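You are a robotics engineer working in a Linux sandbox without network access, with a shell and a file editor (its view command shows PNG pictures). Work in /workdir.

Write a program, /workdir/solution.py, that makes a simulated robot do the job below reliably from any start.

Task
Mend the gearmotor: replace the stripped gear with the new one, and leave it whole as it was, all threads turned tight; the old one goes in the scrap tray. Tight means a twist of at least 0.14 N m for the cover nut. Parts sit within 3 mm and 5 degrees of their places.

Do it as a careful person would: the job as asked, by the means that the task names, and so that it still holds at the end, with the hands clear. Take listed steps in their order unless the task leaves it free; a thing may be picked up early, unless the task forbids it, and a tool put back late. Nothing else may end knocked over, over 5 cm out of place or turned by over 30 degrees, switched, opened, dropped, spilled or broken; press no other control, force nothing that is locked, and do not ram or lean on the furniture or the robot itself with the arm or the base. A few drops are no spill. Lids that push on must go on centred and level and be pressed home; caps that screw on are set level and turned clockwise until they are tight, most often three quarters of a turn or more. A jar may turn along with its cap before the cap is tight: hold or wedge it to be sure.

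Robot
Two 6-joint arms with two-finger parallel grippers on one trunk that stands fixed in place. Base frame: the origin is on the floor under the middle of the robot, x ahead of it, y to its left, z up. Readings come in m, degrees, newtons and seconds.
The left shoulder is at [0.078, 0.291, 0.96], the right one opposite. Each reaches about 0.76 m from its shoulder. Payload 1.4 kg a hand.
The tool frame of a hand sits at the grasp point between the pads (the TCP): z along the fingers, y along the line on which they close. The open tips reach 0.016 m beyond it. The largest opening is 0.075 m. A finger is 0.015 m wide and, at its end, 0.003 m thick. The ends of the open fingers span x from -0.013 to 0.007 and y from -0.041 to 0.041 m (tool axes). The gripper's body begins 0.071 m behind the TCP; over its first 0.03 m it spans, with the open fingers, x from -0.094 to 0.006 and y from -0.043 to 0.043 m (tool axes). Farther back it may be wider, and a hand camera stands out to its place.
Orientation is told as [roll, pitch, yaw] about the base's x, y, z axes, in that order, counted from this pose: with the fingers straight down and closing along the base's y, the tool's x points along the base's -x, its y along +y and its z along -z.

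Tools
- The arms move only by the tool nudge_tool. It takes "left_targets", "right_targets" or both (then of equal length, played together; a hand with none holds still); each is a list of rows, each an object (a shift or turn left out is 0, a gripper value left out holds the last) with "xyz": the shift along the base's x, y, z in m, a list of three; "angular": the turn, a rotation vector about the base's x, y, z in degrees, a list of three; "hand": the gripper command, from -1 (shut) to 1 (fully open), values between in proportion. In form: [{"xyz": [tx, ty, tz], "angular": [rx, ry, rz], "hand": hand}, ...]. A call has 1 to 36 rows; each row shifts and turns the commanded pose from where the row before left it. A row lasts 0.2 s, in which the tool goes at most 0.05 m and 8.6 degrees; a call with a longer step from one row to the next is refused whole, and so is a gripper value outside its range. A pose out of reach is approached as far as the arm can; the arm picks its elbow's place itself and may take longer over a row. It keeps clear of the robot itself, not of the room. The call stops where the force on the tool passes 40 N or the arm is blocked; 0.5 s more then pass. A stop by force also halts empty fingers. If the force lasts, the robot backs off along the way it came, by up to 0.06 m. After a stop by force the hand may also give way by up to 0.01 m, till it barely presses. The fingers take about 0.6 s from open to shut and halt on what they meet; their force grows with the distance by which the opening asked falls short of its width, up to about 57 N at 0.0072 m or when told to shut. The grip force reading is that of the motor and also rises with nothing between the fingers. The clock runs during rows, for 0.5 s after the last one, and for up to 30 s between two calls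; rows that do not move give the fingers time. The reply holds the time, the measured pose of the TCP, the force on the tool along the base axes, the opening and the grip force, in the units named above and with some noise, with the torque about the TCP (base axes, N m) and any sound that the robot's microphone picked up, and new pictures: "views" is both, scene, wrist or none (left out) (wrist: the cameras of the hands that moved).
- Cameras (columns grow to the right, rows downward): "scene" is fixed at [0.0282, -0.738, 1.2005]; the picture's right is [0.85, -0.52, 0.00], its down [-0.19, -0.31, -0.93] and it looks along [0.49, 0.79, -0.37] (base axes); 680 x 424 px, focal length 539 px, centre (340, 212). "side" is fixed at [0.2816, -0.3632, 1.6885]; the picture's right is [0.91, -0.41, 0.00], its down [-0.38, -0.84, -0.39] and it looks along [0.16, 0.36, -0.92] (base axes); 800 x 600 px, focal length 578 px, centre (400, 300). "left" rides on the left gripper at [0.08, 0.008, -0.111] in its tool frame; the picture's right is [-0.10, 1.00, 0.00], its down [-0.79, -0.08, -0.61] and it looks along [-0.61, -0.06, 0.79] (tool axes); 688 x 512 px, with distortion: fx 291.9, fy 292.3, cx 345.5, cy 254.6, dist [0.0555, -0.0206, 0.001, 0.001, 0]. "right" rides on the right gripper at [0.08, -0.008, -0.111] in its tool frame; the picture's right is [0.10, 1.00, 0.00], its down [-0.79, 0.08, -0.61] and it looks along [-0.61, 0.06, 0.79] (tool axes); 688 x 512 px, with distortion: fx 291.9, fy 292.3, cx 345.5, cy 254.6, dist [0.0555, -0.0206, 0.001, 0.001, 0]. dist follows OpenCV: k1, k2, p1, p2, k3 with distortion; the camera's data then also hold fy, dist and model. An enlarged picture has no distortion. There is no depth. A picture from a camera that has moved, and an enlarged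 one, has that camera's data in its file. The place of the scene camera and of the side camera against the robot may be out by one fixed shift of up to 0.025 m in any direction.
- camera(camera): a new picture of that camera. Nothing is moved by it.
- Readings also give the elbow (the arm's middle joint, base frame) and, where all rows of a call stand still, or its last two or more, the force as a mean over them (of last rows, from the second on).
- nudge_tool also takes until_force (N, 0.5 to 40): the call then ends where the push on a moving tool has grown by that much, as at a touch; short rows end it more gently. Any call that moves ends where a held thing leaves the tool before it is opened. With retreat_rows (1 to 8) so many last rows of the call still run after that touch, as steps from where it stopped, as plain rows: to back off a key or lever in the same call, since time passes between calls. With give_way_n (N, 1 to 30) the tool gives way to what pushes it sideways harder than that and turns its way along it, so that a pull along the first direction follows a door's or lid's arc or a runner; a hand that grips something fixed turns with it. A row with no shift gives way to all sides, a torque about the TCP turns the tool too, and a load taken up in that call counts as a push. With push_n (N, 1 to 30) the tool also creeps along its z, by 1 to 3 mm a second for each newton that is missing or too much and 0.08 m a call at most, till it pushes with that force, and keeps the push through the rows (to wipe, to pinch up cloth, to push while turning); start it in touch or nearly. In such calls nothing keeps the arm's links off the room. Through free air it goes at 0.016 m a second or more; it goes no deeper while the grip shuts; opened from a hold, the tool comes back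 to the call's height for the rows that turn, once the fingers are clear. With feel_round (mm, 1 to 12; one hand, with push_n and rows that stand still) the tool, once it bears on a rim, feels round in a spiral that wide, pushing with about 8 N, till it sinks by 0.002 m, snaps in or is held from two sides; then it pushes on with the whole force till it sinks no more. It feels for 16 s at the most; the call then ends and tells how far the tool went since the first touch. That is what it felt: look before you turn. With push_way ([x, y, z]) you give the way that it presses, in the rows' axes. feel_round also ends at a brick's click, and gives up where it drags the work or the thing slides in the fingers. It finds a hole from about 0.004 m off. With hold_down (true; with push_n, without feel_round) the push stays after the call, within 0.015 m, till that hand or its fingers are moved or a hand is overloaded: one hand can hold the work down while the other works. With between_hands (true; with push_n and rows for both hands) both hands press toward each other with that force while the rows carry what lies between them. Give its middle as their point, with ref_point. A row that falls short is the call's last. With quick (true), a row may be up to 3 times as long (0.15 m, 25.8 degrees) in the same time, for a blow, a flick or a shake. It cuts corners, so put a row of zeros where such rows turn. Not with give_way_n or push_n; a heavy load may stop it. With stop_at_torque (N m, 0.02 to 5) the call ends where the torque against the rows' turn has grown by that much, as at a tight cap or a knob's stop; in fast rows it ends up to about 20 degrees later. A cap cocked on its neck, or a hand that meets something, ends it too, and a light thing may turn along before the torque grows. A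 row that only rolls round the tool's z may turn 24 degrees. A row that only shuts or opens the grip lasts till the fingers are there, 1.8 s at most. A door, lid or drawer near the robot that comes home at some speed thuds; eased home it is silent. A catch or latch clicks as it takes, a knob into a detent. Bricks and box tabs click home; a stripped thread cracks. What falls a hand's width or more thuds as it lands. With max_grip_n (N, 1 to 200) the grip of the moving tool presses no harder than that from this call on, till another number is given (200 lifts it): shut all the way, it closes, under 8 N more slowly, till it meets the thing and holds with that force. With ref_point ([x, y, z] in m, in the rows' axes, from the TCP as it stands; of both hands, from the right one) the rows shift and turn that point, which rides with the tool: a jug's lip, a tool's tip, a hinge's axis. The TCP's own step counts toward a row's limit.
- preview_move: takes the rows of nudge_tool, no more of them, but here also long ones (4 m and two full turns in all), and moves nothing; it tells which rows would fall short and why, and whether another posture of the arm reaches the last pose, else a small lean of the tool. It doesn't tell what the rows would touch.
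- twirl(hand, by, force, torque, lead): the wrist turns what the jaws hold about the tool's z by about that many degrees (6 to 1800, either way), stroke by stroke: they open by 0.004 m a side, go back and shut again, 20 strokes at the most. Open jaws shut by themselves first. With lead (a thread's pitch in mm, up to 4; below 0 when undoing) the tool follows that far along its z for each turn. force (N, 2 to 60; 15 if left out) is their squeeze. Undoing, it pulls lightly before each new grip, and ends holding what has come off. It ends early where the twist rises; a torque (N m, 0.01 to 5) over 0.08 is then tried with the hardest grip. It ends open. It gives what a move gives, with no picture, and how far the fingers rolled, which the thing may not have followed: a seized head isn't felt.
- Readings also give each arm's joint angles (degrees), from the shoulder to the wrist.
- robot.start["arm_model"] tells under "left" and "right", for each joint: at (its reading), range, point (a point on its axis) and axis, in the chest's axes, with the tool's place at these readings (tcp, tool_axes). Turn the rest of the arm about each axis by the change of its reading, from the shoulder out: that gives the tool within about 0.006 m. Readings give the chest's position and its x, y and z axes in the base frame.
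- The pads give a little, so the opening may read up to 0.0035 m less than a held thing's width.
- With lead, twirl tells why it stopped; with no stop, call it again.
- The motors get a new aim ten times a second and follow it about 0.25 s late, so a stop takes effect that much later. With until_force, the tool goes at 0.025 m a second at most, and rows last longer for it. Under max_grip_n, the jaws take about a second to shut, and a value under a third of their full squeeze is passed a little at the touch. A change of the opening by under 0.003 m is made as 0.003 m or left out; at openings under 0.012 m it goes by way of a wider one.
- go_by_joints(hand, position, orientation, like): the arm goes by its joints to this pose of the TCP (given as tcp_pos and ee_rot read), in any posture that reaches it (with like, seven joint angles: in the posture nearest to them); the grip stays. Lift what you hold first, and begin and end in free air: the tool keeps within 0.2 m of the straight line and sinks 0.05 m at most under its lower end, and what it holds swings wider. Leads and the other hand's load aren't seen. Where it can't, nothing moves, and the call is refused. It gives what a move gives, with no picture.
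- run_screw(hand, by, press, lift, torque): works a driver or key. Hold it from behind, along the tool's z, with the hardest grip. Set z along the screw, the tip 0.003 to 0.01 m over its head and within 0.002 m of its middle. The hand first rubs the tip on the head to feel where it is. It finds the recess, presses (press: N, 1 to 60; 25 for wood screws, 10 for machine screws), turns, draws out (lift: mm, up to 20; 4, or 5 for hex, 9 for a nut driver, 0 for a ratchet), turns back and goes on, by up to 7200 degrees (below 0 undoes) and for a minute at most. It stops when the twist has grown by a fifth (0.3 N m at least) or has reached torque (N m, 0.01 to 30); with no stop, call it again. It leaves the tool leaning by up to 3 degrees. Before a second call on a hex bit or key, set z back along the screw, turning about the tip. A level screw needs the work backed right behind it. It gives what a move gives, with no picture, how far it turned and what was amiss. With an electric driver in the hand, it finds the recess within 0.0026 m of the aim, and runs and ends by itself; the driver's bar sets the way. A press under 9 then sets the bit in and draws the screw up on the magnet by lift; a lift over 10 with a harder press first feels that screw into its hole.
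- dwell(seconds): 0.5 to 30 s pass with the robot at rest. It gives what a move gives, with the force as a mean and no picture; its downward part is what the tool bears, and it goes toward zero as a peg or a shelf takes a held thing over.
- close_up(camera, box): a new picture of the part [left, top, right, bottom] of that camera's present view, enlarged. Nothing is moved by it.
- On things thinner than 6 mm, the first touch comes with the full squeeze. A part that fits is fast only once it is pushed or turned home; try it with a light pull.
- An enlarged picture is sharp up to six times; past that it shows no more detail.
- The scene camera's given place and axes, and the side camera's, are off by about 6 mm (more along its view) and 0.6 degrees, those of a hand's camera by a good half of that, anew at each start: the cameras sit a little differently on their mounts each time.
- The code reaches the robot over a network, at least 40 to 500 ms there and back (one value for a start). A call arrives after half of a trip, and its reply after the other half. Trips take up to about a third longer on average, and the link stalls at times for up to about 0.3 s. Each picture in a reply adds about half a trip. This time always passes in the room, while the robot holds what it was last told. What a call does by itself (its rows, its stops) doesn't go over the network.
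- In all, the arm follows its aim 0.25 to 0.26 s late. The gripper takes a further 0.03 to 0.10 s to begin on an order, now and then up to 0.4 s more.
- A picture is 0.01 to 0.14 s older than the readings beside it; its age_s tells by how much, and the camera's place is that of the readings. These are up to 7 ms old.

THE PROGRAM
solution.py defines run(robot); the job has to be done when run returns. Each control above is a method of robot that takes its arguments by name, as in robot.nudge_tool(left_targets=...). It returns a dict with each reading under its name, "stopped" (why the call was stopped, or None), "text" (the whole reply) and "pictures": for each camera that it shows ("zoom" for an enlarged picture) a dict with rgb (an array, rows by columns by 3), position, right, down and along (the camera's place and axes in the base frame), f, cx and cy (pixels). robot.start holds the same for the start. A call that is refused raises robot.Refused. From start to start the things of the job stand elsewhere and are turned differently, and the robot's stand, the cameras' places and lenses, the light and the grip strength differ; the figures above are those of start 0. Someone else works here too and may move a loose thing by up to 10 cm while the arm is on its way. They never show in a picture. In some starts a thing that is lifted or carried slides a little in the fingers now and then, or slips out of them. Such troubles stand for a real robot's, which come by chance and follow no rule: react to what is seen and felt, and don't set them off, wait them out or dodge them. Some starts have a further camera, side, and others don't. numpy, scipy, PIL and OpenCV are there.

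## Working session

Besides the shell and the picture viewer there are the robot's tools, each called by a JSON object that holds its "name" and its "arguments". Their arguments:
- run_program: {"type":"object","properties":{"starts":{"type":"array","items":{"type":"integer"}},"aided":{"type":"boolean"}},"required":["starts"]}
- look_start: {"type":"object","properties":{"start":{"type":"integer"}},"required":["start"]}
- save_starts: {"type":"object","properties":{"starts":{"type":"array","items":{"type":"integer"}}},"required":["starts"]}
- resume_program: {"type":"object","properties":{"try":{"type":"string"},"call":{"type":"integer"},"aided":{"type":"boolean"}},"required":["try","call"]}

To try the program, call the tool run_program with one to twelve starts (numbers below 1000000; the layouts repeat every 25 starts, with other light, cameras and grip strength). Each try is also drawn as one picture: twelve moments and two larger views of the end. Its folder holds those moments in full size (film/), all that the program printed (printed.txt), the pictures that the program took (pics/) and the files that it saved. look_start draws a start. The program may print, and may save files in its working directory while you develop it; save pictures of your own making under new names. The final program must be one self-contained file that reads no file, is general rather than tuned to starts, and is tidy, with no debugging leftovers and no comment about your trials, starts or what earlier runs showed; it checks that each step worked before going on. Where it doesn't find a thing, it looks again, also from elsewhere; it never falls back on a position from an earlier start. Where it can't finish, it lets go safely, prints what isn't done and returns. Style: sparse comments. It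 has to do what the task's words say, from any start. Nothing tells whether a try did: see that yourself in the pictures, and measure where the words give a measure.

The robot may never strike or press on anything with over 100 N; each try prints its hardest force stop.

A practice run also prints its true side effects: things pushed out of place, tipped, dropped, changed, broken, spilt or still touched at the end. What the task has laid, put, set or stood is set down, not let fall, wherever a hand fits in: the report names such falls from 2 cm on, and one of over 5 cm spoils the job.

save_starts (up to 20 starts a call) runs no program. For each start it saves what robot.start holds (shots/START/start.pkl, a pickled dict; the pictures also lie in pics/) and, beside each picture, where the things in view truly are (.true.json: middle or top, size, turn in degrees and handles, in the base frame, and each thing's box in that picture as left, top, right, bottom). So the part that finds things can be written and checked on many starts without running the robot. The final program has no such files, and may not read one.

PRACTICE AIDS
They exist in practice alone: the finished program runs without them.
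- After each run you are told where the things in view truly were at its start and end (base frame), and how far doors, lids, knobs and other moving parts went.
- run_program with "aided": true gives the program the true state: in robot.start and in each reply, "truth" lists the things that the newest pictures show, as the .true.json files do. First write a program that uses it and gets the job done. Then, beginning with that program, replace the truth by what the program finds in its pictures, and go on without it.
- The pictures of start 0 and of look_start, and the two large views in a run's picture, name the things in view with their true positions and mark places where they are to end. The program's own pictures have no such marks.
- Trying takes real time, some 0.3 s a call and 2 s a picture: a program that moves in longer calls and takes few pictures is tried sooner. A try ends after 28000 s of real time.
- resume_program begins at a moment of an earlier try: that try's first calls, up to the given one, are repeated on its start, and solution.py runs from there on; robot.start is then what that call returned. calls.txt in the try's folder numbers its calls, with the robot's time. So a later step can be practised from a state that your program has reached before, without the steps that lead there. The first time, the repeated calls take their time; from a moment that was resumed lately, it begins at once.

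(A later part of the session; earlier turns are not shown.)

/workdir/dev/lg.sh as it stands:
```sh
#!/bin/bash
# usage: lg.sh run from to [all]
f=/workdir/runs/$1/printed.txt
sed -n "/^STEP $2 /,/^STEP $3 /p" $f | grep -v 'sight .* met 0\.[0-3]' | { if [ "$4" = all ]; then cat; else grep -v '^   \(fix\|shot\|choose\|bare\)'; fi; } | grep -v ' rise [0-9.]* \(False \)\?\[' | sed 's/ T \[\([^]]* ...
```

```bash
cd /workdir; W=170 bash dev/lg.sh 027_start23 0 99 | grep -v 'gripped\|drawn\|^STEP\| at [a-z]* \?[a-z]* \['
```

```text
== remove first nut at 44.9
 stroke left 10 -120 75
 128.2 l pulled, short by 16.4 [-98.98 -0.86 107.27] w 18.6 F [-5.8 1.8 -7.7] T[-0.1 -0.31 -0.04] 
 137.2 l pulled, short by 15.5 [-99.05 -1.04 108.66] w 18.6 F [-4.6 1.6 -8.6] T[-0.2 -0.27 0.05] 
 145.9 l pulled, short by 1.1 [-97.47 3.14 123.11] w 18.9 F [-1.3 0.3 -0.7] T[ 0.01 0.01 -0.02] 
 157.6 l down 5 [-180.63 -1.32 -2.78] w 18.6 F [0. 0.1 2.2] T[ 0.01 -0.01 -0.01] 
== remove second nut at 160.8
 stroke right 20 -42 98
 249.5 r pulled, short by 14.4 [ 95.64 -1.28 109.81] w 18.6 F [ 2.1 2. -4.4] T[ 0.02 -0.1 -0.03] 
 257.4 r pulled, short by 14.8 [ 95.85 -1.78 109.8 ] w 18.6 F [-0.4 0.8 -3.9] T[ 0.04 -0.13 -0.01] 
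 264.6 r pulled, short by 15.9 [ 96.32 -1.52 108.93] w 18.4 F [-2.6 0.8 -5. ] T[ 0.06 -0.15 0.01] 
 272.4 r pulled, short by 2.3 [ 98.98 -0.11 122.72] w 18.6 F [-1.4 0.1 -0.9] T[-0.03 0.04 -0.02] 
 284.4 r down 5 [178.11 2.02 -1.3 ] w 18.6 F [-0.4 -0.4 0.2] T[ 0.02 0.02 -0.02] 
== remove cover at 287.4
 317.1 r down 5 [ -3.18 -155.4 2.86] w 7.0 F [ 0.5 -0.1 2.3] T[-0.21 0.04 0.02] 
== remove output gear at 320.2
 346.1 r down 5 [ 46.27 -84.71 0.74] w 4.9 F [0.5 1.2 4.2] T[ 0.03 0.16 -0.01] 
== remove gold gear at 349.2
 375.2 r down 5 [ 142.08 -114.65 2.5 ] w 11.9 F [-2. -0.4 5. ] T[-0.06 0.1 -0.03] 
== remove blue gear at 378.3
 404.5 r down 5 [237.71 3.53 0.33] w 10.3 F [-2.9 -1.5 3.1] T[-0.02 0.1 -0.05] 
== remove black gear at 407.5
 429.5 r down 5 [-157.78 -85.72 0.25] w 10.3 F [ 0. -0.9 1.2] T[-0.02 0.02 0.04] 
== scrap stripped gear at 432.7
 tray 0.81 [ -4. -8. 0. 0. 0. -10.]
 found scrap tray [382.75 18.22 -0. ] tilt 0.0
 457.0 r down 5 [383.58 20.69 3.81] w 10.5 F [-0.8 -0.2 2.2] T[ 0. -0.01 0.02] 
 sight stripped gear met 0.9 colour 0.96 d [-3.95 -0.83 1.84 -0.11 0.74 0. ]
== refit new gear at 460.0
 sight new gear met 0.54 colour 0.97 d [-5.31 -7.38 2.48 -1.33 -0.81 -0. ]
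 sight new gear met 0.64 colour 0.86 d [-6.88 -0.07 4.45 0.73 -2.8 0. ]
 486.6 r down 5 [-156.78 -144.87 3.69] w 10.8 F [ 0.2 -0.6 2.4] T[-0.08 0.07 0.03] 
 sight new gear met 0.89 colour 0.85 d [-0.75 0.75 11.56 0.09 -0.23 0. ]
 sight new gear met 0.87 colour 0.79 d [-1.76 1.22 -4.35 0.24 0.5 -0. ]
 sight new gear met 0.81 colour 0.83 d [-0.09 -0.12 -0.55 0.44 0.28 -0. ]
 521.5 l pushed 2.7 [-54.98 2.19 70.71] w 10.0 F [-0.8 0.2 3.6] T[0.03 0.01 0.03] 
 524.0 l pushed 0.6 [-55.44 1.03 68.58] w 10.0 F [-0.3 -0.1 3.1] T[-0.03 0.01 -0.03] 
 531.3 l spiral -3.2 [-56.92 0.05 64.82] w 10.0 F [1.6 0.1 4.5] T[-0.04 -0.02 0.01] 
 sight new gear met 0.72 colour 0.84 d [ 0.68 0.27 -0.45 0.68 1.24 -0. ]
 536.4 l pushed -1.2 [-57.13 0.31 66.8 ] w 10.0 F [-2.3 0.6 2. ] T[-0.06 0.01 -0.02] 
 549.2 l spiral -6.7 [-57.07 -0.77 61.34] w 10.0 F [-2.2 1.2 0.9] T[-0.04 -0.01 -0.01] 
 550.9 l waggle -1.0 by 0: 0.9 [-57.16 -1.4 53.88] w 10.0 F [-1.8 1. 3.7] T[-0.05 -0.04 0.01] 
 sight new gear met 0.85 colour 0.92 d [ 1.14 0.75 -0.48 1.05 1.06 -0. ]
== refit black gear at 553.7
 sight black gear met 0.84 colour 0.91 d [ 1.86 -1.02 1.49 0.33 0.32 -0. ]
 sight black gear met 0.91 colour 0.51 d [-1.27 1.24 0.04 0.35 0.43 -0. ]
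 sight black gear met 0.86 colour 0.97 d [ 0.59 -0.18 -0.17 -0.06 0.47 -0. ]
 577.0 l pushed -7.9 [-31.36 -0.4 67.14] w 10.8 F [-2.2 1. -0.6] T[0.01 0.05 0.02] 
 578.7 l waggle -1.0 by 0: -0.3 [-30.93 -0.45 59.66] w 10.8 F [-0.2 -0.3 3.4] T[ 0.01 0. -0.03] 
 sight black gear met 0.88 colour 0.97 d [ 0.16 0.19 -0.35 -0.9 1.13 0. ]
== refit blue gear at 581.5
 sight blue gear met 0.88 colour 1.0 d [ 4.29 -1.48 0.7 -0.18 0.01 -0. ]
 sight blue gear met 0.92 colour 1.0 d [-1.05 -0.76 0.4 -0.13 0.54 0. ]
 sight blue gear met 0.88 colour 0.93 d [-0.01 0.51 -0.22 0.06 0.67 -0. ]
 609.1 r pushed -1.8 [-4.95 1.01 80.2 ] w 10.3 F [-1.4 -1.2 2.9] T[-0.01 0.03 0.02] 
 611.6 r pushed 1.0 [-5.33 2.49 83.02] w 10.3 F [-0.7 -0.9 1.8] T[-0.02 0.05 0. ] 
 618.9 r spiral 1.1 [-7.22 3.63 83.13] w 10.3 F [-0.2 -0.4 3.3] T[-0.01 0.03 0.01] 
 sight blue gear met 0.88 colour 0.93 d [ 1.93 0.08 -0.98 -0.2 -0.09 0. ]
 624.1 r pushed -6.9 [-4.47 0.29 75.09] w 10.3 F [-0.3 -1.8 0. ] T[-0.01 0.02 -0.03] 
 625.8 r waggle -1.0 by 0: -0.2 [-4.61 0.52 66.83] w 10.3 F [-0.7 -0.6 2.4] T[0. 0.04 0.02] 
 sight blue gear met 0.75 colour 0.98 d [ 0.03 0.36 -0.05 -0.43 -0.23 -0. ]
== refit gold gear at 628.6
 sight gold gear met 0.91 colour 0.93 d [3.32 0.67 1.64 0.01 0.23 0. ]
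 sight gold gear met 0.96 colour 0.89 d [-1.55 0.07 -0.81 -0.14 0.15 0. ]
 sight gold gear met 0.9 colour 0.9 d [0.62 0.69 0.01 0.11 0.81 0. ]
 651.2 r pushed -6.1 [22.17 0.19 82.93] w 11.9 F [ 0.2 0.7 -0.6] T[ 0.01 0.01 -0.03] 
 652.9 r waggle -1.0 by 0: -0.6 [21.95 0.51 73.38] w 11.9 F [-0.3 -0.4 1.2] T[-0.02 0.03 0.01] 
 sight gold gear met 0.83 colour 0.9 d [-0.34 0.12 0.07 -0.53 -1.68 0. ]
== refit output gear at 655.7
 sight output gear met 0.82 colour 0.95 d [ 1.39 0.7 0.91 -0.15 0.03 0. ]
 sight output gear met 0.85 colour 0.88 d [-0.38 0.23 -0.62 -0.1 0.32 -0. ]
 sight output gear met 0.58 colour 0.93 d [ 0.28 0.44 0.07 0.02 -0.47 -0. ]
 677.3 r pushed -8.3 [50.96 -0.03 81.74] w 4.9 F [ 1.8 1.4 -0.7] T[-0.03 0. 0.01] 
 678.6 r waggle -1.0 by 0: -0.1 [51.4 0.64 80.89] w 4.9 F [0.6 0.1 3.2] T[-0.02 0.04 -0.02] 
 sight output gear met 0.57 colour 0.92 d [ 0.06 0.35 0.28 0.12 -0.02 0. ]
== refit cover at 681.4
 sight cover met 0.86 colour 1.0 d [ 1.28 4.37 1.82 -0.39 -0.19 0.54]
 sight cover met 0.5 colour 0.95 d [ 1.72 11.46 -0.87 -0.04 0.15 0.12]
 sight cover met 0.6 colour 0.82 d [-1.78 -0.22 0.26 0.9 0.11 0.14]
 703.5 r pushed -0.9 [ -1.37 1.65 116.59] w 7.0 F [-1.2 -1.1 0.7] T[-0.04 0.01 0.02] 
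 706.0 r pushed 0.0 [ -1.42 2.35 117.5 ] w 7.0 F [-0.1 0.2 2.2] T[-0.1 0.06 -0.01] 
 713.3 r spiral -0.2 [ -2.95 2.82 117.45] w 7.0 F [1.5 0.1 2.9] T[-0.1 0.01 -0.03] 
 sight cover met 0.68 colour 0.81 d [-0.93 0.13 0.14 3.56 -0.38 0.07]
 718.7 r pushed -0.6 [ -0.36 4.3 117.13] w 7.0 F [-3.7 -1.6 1.7] T[-0.1 -0.07 -0.04] 
 731.5 r spiral -0.4 [ -1.97 3.98 117.32] w 7.0 F [3.4 0.9 4.8] T[-0.2 0.01 0.01] 
 sight cover met 0.67 colour 0.79 d [ 0.01 0.03 0.19 0.51 -0.51 0.02]
 736.7 r pushed 0.1 [ -2.51 3.43 117.79] w 7.0 F [1.7 0.3 0.3] T[-0.02 0.04 0.04] 
 749.6 r spiral -0.0 [ -3.51 3.59 117.68] w 7.0 F [4.3 2.1 2.6] T[-0.12 0.07 0.04] 
 sight cover met 0.68 colour 0.75 d [-0.13 0.01 -0.08 0.4 -1.12 0.1 ]
 754.9 r pushed 0.0 [ -2.38 3.25 117.65] w 7.0 F [0.6 0.5 2. ] T[-0.11 0. -0.01] 
 775.1 r spiral -0.1 [ -2.88 5.05 117.55] w 7.0 F [2.2 1.4 0.8] T[-0.1 0.04 0.01] 
Trouble: the cover would not go onto its pin.
 787.6 r down 5 [ 128.7 -139.24 4.84] w 7.0 F [-1.4 -1.8 4.3] T[-0.06 -0.06 -0.03] 
Trouble: the cover is not where it was.
 sight cover met 0.44 colour 0.99 d [-2.05 1.06 0.38 10.7 2.37 2.6 ]
 sight cover met 0.42 colour 1.0 d [ 6.73 0.1 -1.7 -13.52 -2.02 2.92]
 sight cover met 0.94 colour 0.99 d [ 0.1 1.96 -0.07 -8.88 0.07 -0.6 ]
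 found cover [-182.97 -209.31 -0.07] tilt 8.9
Trouble: the cover is not where it was.
 sight cover met 0.85 colour 0.97 d [-0.21 4.22 -0.62 2.17 0.1 -0.78]
 sight cover met 0.68 colour 0.87 d [ 6.19 -4.78 -2.63 -2.65 2.88 -1.36]
 sight cover met 0.68 colour 0.87 d [ 6.4 -3.77 -2.86 -2.98 2.63 8.63]
 found cover [ 192.02 -135.41 -0.62] tilt 2.2
 sight cover met 0.94 colour 0.99 d [ 3.1 1.17 3.68 0.03 -0.39 -0.05]
 sight cover met 0.92 colour 1.0 d [-2.75 0.6 0.2 -0. -0.01 0.14]
 sight cover met 0.9 colour 1.0 d [-0.09 -0.05 -0.05 0.12 -0.01 0.01]
 843.1 l pushed -13.1 [ -0.26 -1.28 104.32] w 7.0 F [-0.5 0.1 -0.1] T[0.04 0.03 0.02] 
 844.4 l waggle 9.7 by 0: 1.4 [-1.15 -1.26 94.84] w 7.0 F [ 0.7 0. -0.4] T[0.02 0.02 0.05] 
 845.7 l waggle -1.0 by 0: 0.1 [-1.23 -0.89 93.44] w 7.0 F [ 0.3 -0.7 6.4] T[0.29 0.08 0.01] 
 sight cover met 0.88 colour 1.0 d [-0.94 -0.82 1.02 0.19 0.19 0.11]
== fasten first nut at 849.0
 sight first nut met 0.87 colour 0.92 d [ 2.82 0.48 -0.37 -0.28 -0.51 -0. ]
 sight first nut met 0.88 colour 0.83 d [ 0.27 -0.33 -0.55 -0.14 -0.04 0. ]
 stroke left 10 -120 60
 sight first nut met 0.92 colour 0.88 d [-0.13 -0.19 -1.12 0.01 -0.14 0. ]
 878.1 l pushed 0 [-98.21 0.08 103.21] w 18.4 F [ 2. -0.8 0.7] T[0. 0.01 0.01] 
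 881.4 l turned [-97.01 -0.72 101.42] w 18.4 F [-0.6 0.8 -0.9] T[-0.01 0.03 -0.01] 
 882.7 l pulled, short by 15.3 [-97.2 -1.97 103.05] w 18.4 F [ -3.9 0.9 -13.4] T[ 0.01 -0.19 0. ] 
 follow: ['time: 962.3', 'stopped in row 15 (left hand): the torque grew by the amount asked; the commanded pose is now the measured one'] q [-21.51 53.6 52.41 74.41 78.7
 962.3 l rise 0.40 True [-97.7 -0.33 104.93] w 18.4 F [ 1.7 -1. 0.9] T[ 0.05 0.12 -0.1 ] 
 972.9 l nip -5 idle -0.02 twist 0.19 [-97.16 0.17 103.02] w 18.6 F [ 1.1 -1.4 0.9] T[0.08 0.02 0.17] 
 974.5 l nip -10 idle -0.02 twist 0.28 [-97.45 0.06 102.75] w 18.6 F [-5.1 1.3 -2.2] T[-0.08 -0.08 0.26] 
 sight first nut met 0.91 colour 0.96 d [ 0.07 0.17 -0.02 -0.11 -0.04 -0. ]
== fasten second nut at 977.5
 sight second nut met 0.84 colour 0.91 d [ 0.34 -4.05 -0.18 -0.44 -0.49 -0. ]
 sight second nut met 0.9 colour 0.73 d [ 0.44 1.51 0.38 0.17 0.1 -0. ]
 stroke right 20 -42 98
 sight second nut met 0.84 colour 0.93 d [-0.25 -0.8 0.21 -0.16 -0.13 0. ]
 1011.8 r pushed 0 [ 98.83 0.27 104.28] w 18.4 F [ 1.2 -0.5 2.2] T[ 0.04 -0.01 0.04] 
 1014.7 r turned [ 98.6 0.81 104.32] w 18.4 F [-0.6 -0.4 0.9] T[-0.09 0.21 0.02] 
 1016.0 r pulled, short by 13.5 [ 99.38 0.46 105. ] w 18.4 F [-1.3 -1.8 -6.3] T[ 0.12 -0.11 0.03] 
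 follow: ['time: 1107.8', 'stopped in row 10 (right hand): the torque grew by the amount asked; the commanded pose is now the measured one'] q [29.23 49.56 60.56 52.41 77
 1107.8 r rise 0.13 True [ 99.21 6.97 107.59] w 18.4 F [2. 1. 1.5] T[ 0.14 0. -0.19] 
 1117.9 r nip 53 idle -0.01 twist 0.17 [ 99.05 0.05 102.72] w 18.4 F [ 0.4 0.6 -0.3] T[-0.01 -0.02 0.16] 
 1119.4 r nip 48 idle -0.01 twist 0.28 [ 99. 0.07 102.76] w 18.6 F [ 2.2 -0.5 0. ] T[0.17 0.1 0.27] 
 sight second nut met 0.9 colour 0.94 d [ 0.12 0.18 0.11 -0.09 0.07 0. ]
DONE
```

```bash
cd /workdir; wc -l dev/*.py | tail -50; cat dev/geo.py dev/kin.py
```

```text
    18 dev/exp13.py
    21 dev/exp14.py
    14 dev/exp15.py
    22 dev/exp16.py
    31 dev/exp17.py
    29 dev/exp2.py
    18 dev/exp3.py
    23 dev/exp4.py
    31 dev/exp5.py
    33 dev/exp6.py
    74 dev/exp7.py
    26 dev/exp8.py
    19 dev/exp9.py
    45 dev/full.py
   368 dev/geo.py
   353 dev/hands.py
   312 dev/job.py
    49 dev/kin.py
    16 dev/mont.py
    95 dev/parts.py
    36 dev/refine.py
   193 dev/scene.py
    14 dev/t_cal.py
    10 dev/t_f.py
    33 dev/t_find.py
    22 dev/t_find2.py
    12 dev/t_fric.py
    24 dev/t_held.py
    24 dev/t_kin.py
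     8 dev/t_look.py
    19 dev/t_ov.py
    26 dev/t_plan.py
    14 dev/t_plan2.py
    20 dev/t_res.py
    12 dev/t_res2.py
    25 dev/t_res3.py
    16 dev/t_res4.py
     8 dev/t_s.py
    20 dev/t_s2.py
    13 dev/t_s3.py
    12 dev/t_sag.py
    15 dev/t_sag2.py
    16 dev/t_sh.py
    24 dev/t_sight.py
    26 dev/t_sight2.py
     7 dev/t_step.py
    16 dev/t_step2.py
    12 dev/t_step3.py
    15 dev/t_step4.py
  2970 total
"""Mend the gearmotor. Lengths are in mm and angles in degrees unless they go to the robot."""
import itertools

import cv2
import numpy as np
from scipy.ndimage import gaussian_filter1d
from scipy.optimize import least_squares
from scipy.spatial import ConvexHull
from scipy.spatial.transform import Rotation

# ---------------------------------------------------------------- geometry

X, Y, Z = np.eye(3)
DOWN = np.diag([-1.0, 1.0, -1.0])
norm = np.linalg.norm


def unit(v):
    return v / np.maximum(norm(v, axis=-1, keepdims=True), 1e-12)


def rot(vector):
    return cv2.Rodrigues(np.radians(np.asarray(vector, float)))[0]


def turn_of(R):
    return Rotation.from_matrix(R).as_rotvec(degrees=True)


def pose(p=(0, 0, 0), R=np.eye(3)):
    T = np.eye(4)
    T[:3, :3], T[:3, 3] = R, p
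    return T


def inv(T):
    return pose(-T[:3, :3].T @ T[:3, 3], T[:3, :3].T)


def apply(T, points):
    return np.asarray(points, float) @ T[:3, :3].T + T[:3, 3]


def shifted(T, by):
    return pose(T[:3, 3] + by, T[:3, :3])


def twist(d):
    return pose(d[:3], rot(d[3:]))


def untwist(T):
    return np.r_[T[:3, 3], turn_of(T[:3, :3])]


def pose_spread(spread, pivot):
    """The covariance of a twist about the origin, given that of a twist about a pivot."""
    move = np.eye(6)
    move[:3, 3:] = np.radians(np.cross(np.eye(3), pivot))
    return move @ spread @ move.T


def angle_between(a, b):
    return np.degrees(np.arccos(np.clip(unit(a) @ unit(b), -1, 1)))


def swing(a, b):
    """The shortest rotation that takes direction a to direction b."""
    axis = np.cross(a, b)
    if norm(axis) < 1e-9:
        axis = np.cross(a, X if abs(a[0]) < 0.9 else Y)
    return rot(unit(axis) * angle_between(a, b))


def on_level(eye, rays, height):
    """Where rays of a camera meet a level plane."""
    rays = rays @ eye[:3, :3].T
    return eye[:3, 3] + rays * (height - eye[2, 3]) / np.minimum(rays[..., 2:], -0.05)


def yaw_of(direction):
    return np.degrees(np.arctan2(direction[1], direction[0]))


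def wrap(angle):
    return (angle + 180) % 360 - 180


class Hull:
    """A convex solid. Creases are tracked only where it is marked as sharp."""

    def __init__(self, points, stuff, sharp=False, tracked=True):
        self.points, self.stuff, self.sharp, self.tracked = np.array(points, float), stuff, sharp, tracked
        hull = ConvexHull(self.points)
        self.planes, face = np.unique(hull.equations.round(5) + 0.0, axis=0, return_inverse=True)
        face = face.ravel()
        self.edges = np.array([(*np.delete(hull.simplices[i], k), face[i], face[j])
                               for i, near in enumerate(hull.neighbors) for k, j in enumerate(near) if face[i] < face[j]])
        self.centre = (self.points.min(0) + self.points.max(0)) / 2
        self.reach = norm(self.points - self.centre, axis=1).max()

    def distance(self, points):
        return (points @ self.planes[:, :3].T + self.planes[:, 3]).max(-1)

    def hit(self, eye, rays):
        rate = rays @ self.planes[:, :3].T
        t = -(self.planes[:, :3] @ eye + self.planes[:, 3]) / np.where(np.abs(rate) < 1e-12, 1e-12, rate)
        enter = np.where(rate < 0, t, -np.inf).max(1)
        leave = np.where(rate >= 0, t, np.inf).min(1)
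        return np.where((enter < leave) & (enter > 0), enter, np.inf)

    def rim(self):
        ends = self.points[self.edges[:, :2]]
        return np.vstack([self.points] + [line_samples(a, b, 4.0)[0] for a, b in ends])

    def outline(self, eye, step):
        facing = self.planes[:, :3] @ eye + self.planes[:, 3] > 0
        for a, b, f, g in self.edges:
            if facing[f] != facing[g] or (self.sharp and facing[f]):
                yield line_samples(self.points[a], self.points[b], step) + (facing[f] == facing[g],)


class Round:
    """An upright cylinder."""

    def __init__(self, u, v, radius, low, high, stuff, tracked=True, samples=10):
        self.xy, self.radius, self.low, self.high = np.array([u, v], float), radius, low, high
        self.stuff, self.tracked, self.samples = stuff, tracked, samples
        self.centre = np.array([u, v, (low + high) / 2])
        self.reach = np.hypot(radius, (high - low) / 2)

    def distance(self, points):
        out = norm(points[..., :2] - self.xy, axis=-1) - self.radius
        up = np.maximum(self.low - points[..., 2], points[..., 2] - self.high)
        return np.minimum(np.maximum(out, up), 0) + np.hypot(np.maximum(out, 0), np.maximum(up, 0))

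    def hit(self, eye, rays):
        o = eye[:2] - self.xy
        a, b = (rays[:, :2] ** 2).sum(1) + 1e-12, rays[:, :2] @ o
        square = b * b - a * (o @ o - self.radius ** 2)
        root = np.sqrt(np.maximum(square, 0))
        caps = (np.array([[self.low], [self.high]]) - eye[2]) / np.where(np.abs(rays[:, 2]) < 1e-12, 1e-12, rays[:, 2])
        enter, leave = np.maximum((-b - root) / a, caps.min(0)), np.minimum((-b + root) / a, caps.max(0))
        return np.where((square > 0) & (enter < leave) & (enter > 0), enter, np.inf)

    def rim(self):
        a = np.linspace(0, 2 * np.pi, int(2 * self.radius) + 4, endpoint=False)
        return np.c_[self.xy + self.radius * np.c_[np.cos(a), np.sin(a)], np.full(len(a), self.high)]

    def outline(self, eye, step):
        o = eye[:2] - self.xy
        count = max(self.samples, int(2 * np.pi * self.radius / step))
        a = (np.arange(count) + 0.5) * 2 * np.pi / count
        out = np.c_[np.cos(a), np.sin(a)]
        side = out @ o > self.radius
        for z, cap in ((self.high, eye[2] > self.high), (self.low, eye[2] < self.low)):
            ring = np.c_[self.xy + self.radius * out, np.full(count, z)]
            along = np.c_[-out[:, 1], out[:, 0], np.zeros(count)]
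            yield ring[side != cap], along[side != cap], False
            if cap:
                yield ring[side], along[side], True
        if norm(o) > self.radius:
            for sign in (-1, 1):
                a = np.arctan2(o[1], o[0]) + sign * np.arccos(self.radius / norm(o))
                xy = self.xy + self.radius * np.array([np.cos(a), np.sin(a)])
                yield line_samples(np.r_[xy, self.low], np.r_[xy, self.high], step) + (False,)


def line_samples(a, b, step):
    count = int(norm(b - a) / step)
    share = (np.arange(count)[:, None] + 0.5) / max(count, 1)
    return a + share * (b - a), np.tile(unit(b - a), (count, 1))


def block(us, vs, zs, stuff, chamfer=0.0, tracked=True):
    corners = np.array(list(itertools.product(us, vs, zs)), float)
    inward = np.sign(corners.mean(0) - corners)
    if chamfer:
        corners = np.vstack([corners + chamfer * inward * (1 - axis) for axis in np.eye(3)])
    return Hull(corners, stuff, sharp=not chamfer, tracked=tracked)


def cast(bodies, eye, rays):
    """Distance to, and stuff of, the first solid that each unit ray meets. A body is (solids, pose)."""
    depth, stuff = np.full(len(rays), np.inf), np.full(len(rays), MAT)
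    for solids, T in bodies:
        o, d = apply(inv(T), eye), rays @ T[:3, :3]
        for solid in solids:
            to = solid.centre - o
            near = np.flatnonzero(to @ to - (d @ to) ** 2 < solid.reach ** 2)
            if len(near):
                t = solid.hit(o, d[near])
                first = t < depth[near]
                depth[near[first]], stuff[near[first]] = t[first], solid.stuff
    return depth, stuff


# ---------------------------------------------------------------- pictures

MAT, STEEL, BLUE, BRASS, BLACK, BROWN, WHITE, RED, SHADE, HIDDEN = range(10)
# Red-green and blue-yellow chroma and darkness of each stuff.
LOOKS = np.array([[-0.26, 0.0, 0], [-0.01, 0.0, 0], [-0.18, 0.40, 0], [0.06, -0.32, 0], [0.0, 0.0, 0.25],
                  [0.13, -0.20, 0], [0.0, -0.02, 0], [0.70, -0.35, 0], [np.nan, np.nan, 0.15], [0.0, 0.0, 0.25]])
MAT_COLOUR = np.array([47.0, 100.0, 77.0])
# The range of those three measures on the loose parts.
RANGES = {STEEL: [(-0.08, 0.05), (-0.07, 0.08), (-2, -0.84)], WHITE: [(-0.07, 0.05), (-0.09, 0.06), (-2, -1.02)],
          BLACK: [(-0.10, 0.06), (-0.08, 0.10), (-0.92, 0)], BLUE: [(-0.35, 0.0), (0.18, 1), (-2, 0)],
          BRASS: [(-0.08, 0.22), (-1, -0.15), (-2, 0)], BROWN: [(0.03, 0.26), (-0.35, -0.10), (-2, 0)],
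          RED: [(0.35, 2), (-1, 0), (-2, 0)]}


class View:
    """A picture without distortion, with its camera's pose as the robot reads it."""

    def __init__(self, picture, gain=1.0):
        self.rgb = np.ascontiguousarray(picture['rgb'])
        self.f, self.c = float(picture['f']), np.array([picture['cx'], picture['cy']], float) - 0.5
        self.size = np.array(self.rgb.shape[1::-1])
        if picture.get('dist') is not None:
            K = np.array([[self.f, 0, self.c[0]], [0, picture['fy'], self.c[1]], [0, 0, 1]])
            self.f *= 1.045
            flat = np.array([[self.f, 0, self.c[0]], [0, self.f, self.c[1]], [0, 0, 1]])
            self.rgb = cv2.undistort(self.rgb, K, np.array(picture['dist'], float), None, flat)
        axes = np.array([picture['right'], picture['down'], picture['along']], float).T
        self.T = pose(1000 * np.array(picture['position']), Rotation.from_matrix(axes).as_matrix())
        self.gain, self.image = gain, (self.rgb * gain).astype(np.float32)

    def balance(self):
        """Even out brightness and colour cast by the green mat, if enough of it shows."""
        mat = self.mat()
        if mat.mean() > 0.08:
            gain = MAT_COLOUR / np.median(self.image[mat], 0)
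            self.gain, self.image = self.gain * gain, (self.image * gain).astype(np.float32)

    def mat(self):
        tint = looks(cv2.blur(self.image, (3, 3)))
        return (tint[..., 0] < -0.115) & (np.abs(tint[..., 1]) < 0.1)

    def likeness(self, stuff):
        """How well each pixel's colour suits a stuff (0..1)."""
        tint, (low, high) = looks(cv2.blur(self.image, (3, 3))), np.array(RANGES[stuff], np.float32).T
        return np.clip(0.7 + np.minimum(tint - low, high - tint).min(-1) / 0.04, 0, 1)

    def project(self, points):
        return self.f * points[..., :2] / np.maximum(points[..., 2:], 1.0) + self.c

    def rays(self, pixels):
        pixels = np.asarray(pixels, float)
        return unit(np.concatenate([(pixels - self.c) / self.f, np.ones(pixels.shape[:-1] + (1,))], -1))

    def inside(self, pixels, margin=0):
        return ((pixels >= margin) & (pixels <= self.size - 1 - margin)).all(-1)

    def sample(self, pixels, image=None):
        pixels = pixels.astype(np.float32)
        return cv2.remap(self.image if image is None else image, pixels[..., 0], pixels[..., 1], cv2.INTER_LINEAR,
                         borderMode=cv2.BORDER_REPLICATE)


def looks(rgb):
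    total = rgb.sum(-1) + 12
    r, g, b = np.moveaxis(rgb, -1, 0) / total
    return np.stack([r - g, b - (r + g) / 2, -0.17 * np.log(total)], -1)


class Edges:
    """The visible edges of a body in a view, with the picture's colours across each of them."""

    def __init__(self, view, solids, T, others, spacing, span, creases=True):
        eye = inv(T)[:3, 3]
        step = spacing * max(60.0, min(s.distance(eye) for s in solids)) / view.f
        pieces = [(p, d, np.full(len(p), crease)) for s in solids if s.tracked
                  for p, d, crease in s.outline(eye, step) if creases or not crease]
        points, along, crease = (np.concatenate(column) for column in zip(*pieces))
        seen = apply(T, points)
        pixel = view.project(seen)
        tangent = unit(view.project(apply(T, points + 0.1 * along)) - pixel)
        normal = tangent[:, ::-1] * [1, -1]
        keep = np.flatnonzero(view.inside(pixel, 4) & (seen[:, 2] > 20))
        bodies = [(solids, T)] + others(T)
        aside = np.array([0, -1, 1, -3, 3])[:, None, None] * max(1.5, view.f / 400)
        depth, stuff = cast(bodies, np.zeros(3), view.rays(pixel[keep] + aside * normal[keep]).reshape(-1, 3))
        depth, stuff = depth.reshape(5, -1), stuff.reshape(5, -1)
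        good = (depth[0] > norm(seen[keep], axis=1) - 0.5) & (stuff != HIDDEN).all(0)
        keep = keep[good]
        self.view, self.points, self.pixel, self.normal = view, points[keep], pixel[keep], normal[keep]
        self.sides, self.crease = stuff[1:3, good], crease[keep]
        self.offsets = np.arange(-span, span + 0.01, 0.5 if span < 10 else 1.0)
        self.colours = np.zeros((0, len(self.offsets), 3))
        if len(keep):
            across = self.pixel[:, None] + self.offsets[:, None] * self.normal[:, None]
            self.colours = np.mean([view.sample(across + k * tangent[keep, None]) for k in (-1.5, 0, 1.5)], 0)

    def offset(self, T):
        return ((self.view.project(apply(T, self.points)) - self.pixel) * self.normal).sum(1)

    def rates(self, T):
        """Pixels across each edge per unit of a twist in the body's frame."""
        seen = apply(T, self.points)
        lean = (self.normal * seen[:, :2]).sum(1) / seen[:, 2]
        pull = (np.c_[self.normal, -lean] * self.view.f / seen[:, 2:]) @ T[:3, :3]
        return np.c_[pull, np.radians(np.cross(self.points, pull))]

    def strength(self):
        """How much each offset looks like the expected edge (0..1), and the place of the peak near it."""
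        per_pixel = 1 / (self.offsets[1] - self.offsets[0])
        slope = norm(gaussian_filter1d(self.colours, 0.7 * per_pixel, axis=1, order=1, mode='nearest'), axis=2)
        left, right = np.roll(slope, 1, 1), np.roll(slope, -1, 1)
        peak = (slope > left) & (slope >= right)
        peak[:, [0, -1]] = False
        place = self.offsets + 0.5 * (right - left) / np.maximum(2 * slope - left - right, 1e-6) / per_pixel
        change = 3.6 * per_pixel * gaussian_filter1d(looks(self.colours), 1.3 * per_pixel, axis=1, order=1, mode='nearest')
        expected = np.nan_to_num(LOOKS[self.sides[1]] - LOOKS[self.sides[0]])
        size = norm(expected, axis=1)
        match = np.einsum('ijk,ik->ij', change, expected) / np.maximum(size, 0.1)[:, None] ** 2
        contrast = np.clip(slope * per_pixel / (0.07 * self.colours.mean(2) + 3), 0, 1)
        typed = np.clip(1.6 * match, 0, 1) * np.sqrt(contrast)
        return peak * np.where(size[:, None] > 0.1, typed, 0.5 * contrast), np.where(peak, place, self.offsets)


def search(edges, T, spread, rng):
    """The twist within the spread (a covariance) that lays most edges onto edges in the picture."""
    strength, _ = edges.strength()
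    rates, rows = edges.rates(T), np.arange(len(strength))
    root = np.linalg.cholesky(spread + 1e-9 * np.eye(6))
    rates = (rates @ root).astype(np.float32)
    best, width = np.zeros((1, 6)), 1.0
    reach = np.sqrt((rates ** 2).sum(1)).mean()
    for blur in np.geomspace(max(1.5, 0.35 * reach), 1.0, 6):
        score = np.log(0.15 + np.minimum(1, 2.5 * blur * gaussian_filter1d(strength, blur, axis=1, mode='constant')))
        tries = np.vstack([best, best[rng.integers(len(best), size=1200)] + width * rng.standard_normal((1200, 6))])
        column = np.clip(np.rint(tries.astype(np.float32) @ rates.T - edges.offsets[0]), 0, len(edges.offsets) - 1)
        total = score[rows, column.astype(int)].mean(1) - 0.004 * (tries ** 2).sum(1)
        best, width = tries[np.argsort(-total)[:25]], min(0.6 * width, 1.2 * blur / reach)
    return root @ best[0]


def settle(edges, T, prior, spread, scales):
    """Refine the body's pose in the camera; returns it, its information and the share of edges that were met."""
    data = [(e, *e.strength()) for e in edges if len(e.points)]
    info, met = np.linalg.inv(spread + 1e-9 * np.eye(6)), 0.0
    for scale in scales:
        info = np.linalg.inv(spread + 1e-9 * np.eye(6))
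        pull, hits = -info @ untwist(inv(prior) @ T), [np.zeros(1)]
        for e, strength, place in data:
            miss = place - e.offset(T)[:, None]
            vote = strength * np.exp(-0.5 * (miss / scale) ** 2)
            rows, best = np.arange(len(vote)), vote.argmax(1)
            e.miss, e.weight = miss[rows, best], vote[rows, best] / (0.1 + vote.sum(1))
            rates = e.rates(T)
            info = info + rates.T @ (rates * e.weight[:, None]) / 4
            pull = pull + rates.T @ (e.weight * e.miss) / 4
            hits.append(vote[rows, best] > 0.15)
        T, met = T @ twist(np.linalg.solve(info, pull)), np.concatenate(hits).mean()
    return T, info, met


def track(views, solids, prior, spread, others=lambda T: [], rough=True):
    """Fit a body to views from one camera pose. Given its pose, others() lists the bodies round it."""
    T, view = prior, views[0]
    if rough:
        edges = Edges(view, solids, T, others, 9, 45, creases=False)
        if len(edges.points) < 12:
            return prior, np.linalg.inv(spread + 1e-9 * np.eye(6)), 0.0
        T = T @ twist(search(edges, T, spread, np.random.default_rng(0)))
        T, _, _ = settle([Edges(view, solids, T, others, 6, 9)], T, prior, spread, [3, 3, 2, 2, 1.5, 1.5])
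    T, _, _ = settle([Edges(v, solids, T, others, 5, 7) for v in views], T, prior, spread, [2.5, 2, 1.5, 1.2, 1, 1])
    return settle([Edges(v, solids, T, others, 4, 4) for v in views], T, prior, spread, [1, 0.8, 0.8, 0.8])
from geo import *
# ---------------------------------------------------------------- kinematics


class Chain:
    """One arm's links. Angles: azimuth, shoulder, elbow, wrist pitch, wrist tilt, roll."""

    def __init__(self, start, side):
        model = start['arm_model'][side]
        point = 1000 * (np.array(model['point']) + start['chest position'])
        tcp = 1000 * (np.array(model['tcp']) + start['chest position'])
        tool = np.array(model['tool_axes'])
        self.base = np.r_[point[0, :2], point[1, 2]]
        self.shoulder = norm(point[1] - self.base)
        self.upper, self.fore = norm(point[3] - point[1]), norm(point[4] - point[3])
        self.drop = norm(np.cross(point[4] - point[5], model['axis'][5]))
        self.wrist = np.array([tool[0] @ (point[6] - tcp), 0, tool[2] @ (point[5] - tcp)])
        self.bend = model['at'][3] - angle_between(point[3] - point[1], point[4] - point[3])
        self.limits = np.array(model['range'], float)[[0, 1, 3, 4, 5, 6]]
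        if model['axis'][0][2] < 0:
            self.limits[0] = -self.limits[0, ::-1]

    def joints(self, T):
        """Joint angles for a tool pose; the elbow comes out straight if the pose is out of reach."""
        wrist = apply(T, self.wrist) - self.base
        azimuth = np.arctan2(wrist[1], wrist[0])
        out = np.array([np.cos(azimuth), np.sin(azimuth), 0])
        across, z = np.array([-out[1], out[0], 0]), T[:3, 2]
        pitch = np.arctan2(z @ out, z[2]) % (2 * np.pi)
        r = wrist @ out - self.shoulder - self.drop * np.sin(pitch)
        h = wrist[2] - self.drop * np.cos(pitch)
        span = np.hypot(r, h)
        bend = np.arccos(np.clip((span ** 2 - self.upper ** 2 - self.fore ** 2) / (2 * self.upper * self.fore), -1, 1))
        lean = np.arctan2(r, h) - np.arctan2(self.fore * np.sin(bend), self.upper + self.fore * np.cos(bend))
        hinge = np.cos(pitch) * out - np.sin(pitch) * Z
        roll = np.arctan2(-T[:3, 1] @ hinge, T[:3, 0] @ hinge)
        q = np.degrees([azimuth, lean, bend, pitch - lean - bend, np.arcsin(np.clip(z @ across, -1, 1)), roll])
        return q + [0, 0, self.bend, -self.bend, 90, 0]

    def frames(self, q):
        """The tool pose for joint angles, with a point and the direction of each joint's axis."""
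        links = [(self.base, Z, q[0]), (self.shoulder * X, Y, q[1]), (self.upper * Z, Y, q[2] - self.bend),
                 (self.fore * Z, Y, q[3] + self.bend), (self.drop * Z, -X, q[4] - 90), (0 * Z, Z, q[5])]
        T, points, axes = np.eye(4), [], []
        for offset, axis, angle in links:
            T = T @ pose(offset, rot(axis * angle))
            points.append(T[:3, 3])
            axes.append(T[:3, :3] @ axis)
        return T @ pose(-self.wrist), np.array(points), np.array(axes)
```

```bash
cd /workdir; cat dev/parts.py
```

```text
from kin import *
# ---------------------------------------------------------------- the things
# The motor's frame lies on the bench under its middle: u toward the output gear, v across, z up.

BENCH = 740.0
POST, DECK, POST_TOP, STUD_TOP, COVER_TOP, SHAFT_TOP = 98.0, 51.0, 93.0, 106.7, 99.0, 117.0
THREAD, THREAD_START = 0.8, 4.8
PINS = [(-57.3, 53.0, 68.0), (-31.4, 60.0, 75.0), (-4.9, 67.0, 82.0), (22.5, 74.0, 89.0), (51.3, 81.0, 90.0)]
SHAFT = PINS[4][0]


def frame_solids():
    solids = [block((-130, 130), (-45, 45), (0, 8), STEEL, 1), block((-108, 108), (-26, 26), (46, 51), STEEL, 1),
              Round(-80.4, 0, 5, 51, 58.5, HIDDEN, False)]
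    for s in (-1, 1):
        solids += [block((100 * s, 120 * s), (-30, 30), (6, 46), BLUE, 2),
                   block((108 * s, 120 * s), (-30, 30), (46, 51), BLUE, 1.2),
                   Round(POST * s, 0, 5, 51, POST_TOP, STEEL), Round(POST * s, 0, 2.5, POST_TOP, STUD_TOP - 1.5, STEEL)]
        for t in (-1, 1):
            solids += [block((103 * s, 120 * s), (15 * t, 25 * t), (51, 55), BLACK, 1),
                       Round(114 * s, 20 * t, 2.9, 55.9, 56, STEEL), Round(123 * s, 38 * t, 3.4, 8.8, 9, STEEL)]
    for u, seat, top in PINS:
        solids += [Round(u, 0, 4.1, 51, seat, STEEL), Round(u, 0, 2, seat, top - 0.7, STEEL)]
    return solids


class Part:
    """A loose part. The fingertips hold it at a height above its foot, where it is so wide.
    Its entry is the height above its seat at which it meets its pin."""

    def __init__(self, name, stuff, solids, home, height, width, radius, entry=0.0):
        self.name, self.stuff, self.solids, self.home = name, stuff, solids, home
        self.height, self.width, self.radius, self.entry = height, width, radius, entry
        self.points = np.vstack([solid.rim() for solid in solids])
        self.bore = SHAFT * X if name == 'cover' else np.zeros(3)
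        self.middle = min(solids[0].centre[2] + 2, 17.0)
        self.seated, self.T, self.last, self.berth = home is not None, None, None, None
        self.rise, self.square, self.decoys = 0.0, True, []


def gear(name, stuff, pin, radius, pinion=12.0):
    u, seat, top = PINS[pin]
    solids = [Round(0, 0, radius, 0, 5, stuff)]
    if stuff in (STEEL, BRASS):  # the flanks of metal wheels mirror the mat
        solids = [Round(0, 0, radius, 4.9, 5, stuff, False), Round(0, 0, radius, 0, 4.9, SHADE)]
    if u == SHAFT:
        solids += [Round(0, 0, 7.1, 5, 11, stuff), Round(0, 0, 3, 11, 35.3, stuff), Round(0, 0, 2.2, 35.9, 36, stuff)]
        return Part(name, stuff, solids, pose([u, 0, seat]), 20, 6, radius, top - seat)
    solids += [Round(0, 0, pinion / 2 + 1, 5, 14.9, stuff, False), Round(0, 0, 2.2, 14.9, 15, SHADE, samples=24)]
    return Part(name, stuff, solids, pose([u, 0, seat]), 6, pinion, radius, top - seat)


def cover():
    rib = block((-60, 30.1), (-4.1, 4.1), (4, 16), STEEL, 1.2)
    rib.sharp = True
    solids = [block((-108, 108), (-14, 14), (0, 6), STEEL), rib, Round(SHAFT, 0, 8, 6, 11, BRASS),
              Round(SHAFT, 0, 3.5, 10.95, 11.05, SHADE), *(Round(u, 0, 3, 5.95, 6.05, MAT) for u in (-POST, POST))]
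    return Part('cover', STEEL, solids, pose([0, 0, POST_TOP]), 7.5, 8, 109, SHAFT_TOP - POST_TOP)


def nut(name, u):
    solids = [Round(0, 0, 10, 4.4, 12.8, BRASS), Round(0, 0, 6, 0, 4.4, BRASS), Round(0, 0, 2.5, 12.9, 13, SHADE)]
    return Part(name, BRASS, solids, pose([u, 0, COVER_TOP]), 4.5, 20, 10, STUD_TOP - COVER_TOP)


def tray():
    walls = [block((-65, 65), (44 * s, 50 * s), (0, 35), RED) for s in (-1, 1)]
    walls += [block((59 * s, 65 * s), (-50, 50), (0, 35), RED) for s in (-1, 1)]
    return Part('scrap tray', RED, walls + [block((-65, 65), (-50, 50), (0, 4), RED, tracked=False)], None, 0, 0, 82)


def finger_solids(width, calibrating=False):
    """The gripper in the tool frame, as the hand camera sees it."""
    tip = [(4.5, 0.1, 16), (-5.8, 0.1, 16), (4.5, 1.9, 16), (-5.8, 1.9, 16), (6, 0.1, 14.5), (6, 2.4, 14.5),
           (6, -0.2, -8), (6, 6.4, -8), (-22.1, -0.2, -8), (-22.1, 4, -8)]
    root = [(7, -0.7, -3), (7, 7, -3), (-20, -0.7, -3), (-20, 7, -3), (7, 0, -55), (7, 38, -48), (-92, 0, -55), (-92, 38, -48)]
    solids = [block((-96, 10), (-48, 48), (-150, -53), HIDDEN, tracked=False)]
    for s in (-1, 1):
        solids += [Hull((np.array(tip) + Y * width / 2) * [1, s, 1], BLACK if calibrating else HIDDEN, tracked=calibrating),
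                   Hull((np.array(root) + Y * width / 2) * [1, s, 1], HIDDEN, tracked=False)]
    return solids


def hand_clearance(T, opening, points):
    """The least distance of points from the hand at a pose."""
    p = apply(inv(T), points)
    p = p[(norm(p - [-10, 0, -60], axis=1) < 190)]
    if not len(p):
        return 60.0
    beside = np.c_[p[:, 0], np.abs(p[:, 1]) - opening / 2, p[:, 2]]
    return min(60.0, *(s.distance(beside).min() for s in FINGER), *(s.distance(p).min() for s in HAND))


FINGER = finger_solids(0.0)[-2:]
HAND = [block((-96, 10), (-48, 48), (-240, -53), HIDDEN), block((55, 110), (-30, 30), (-150, -95), HIDDEN)]
```

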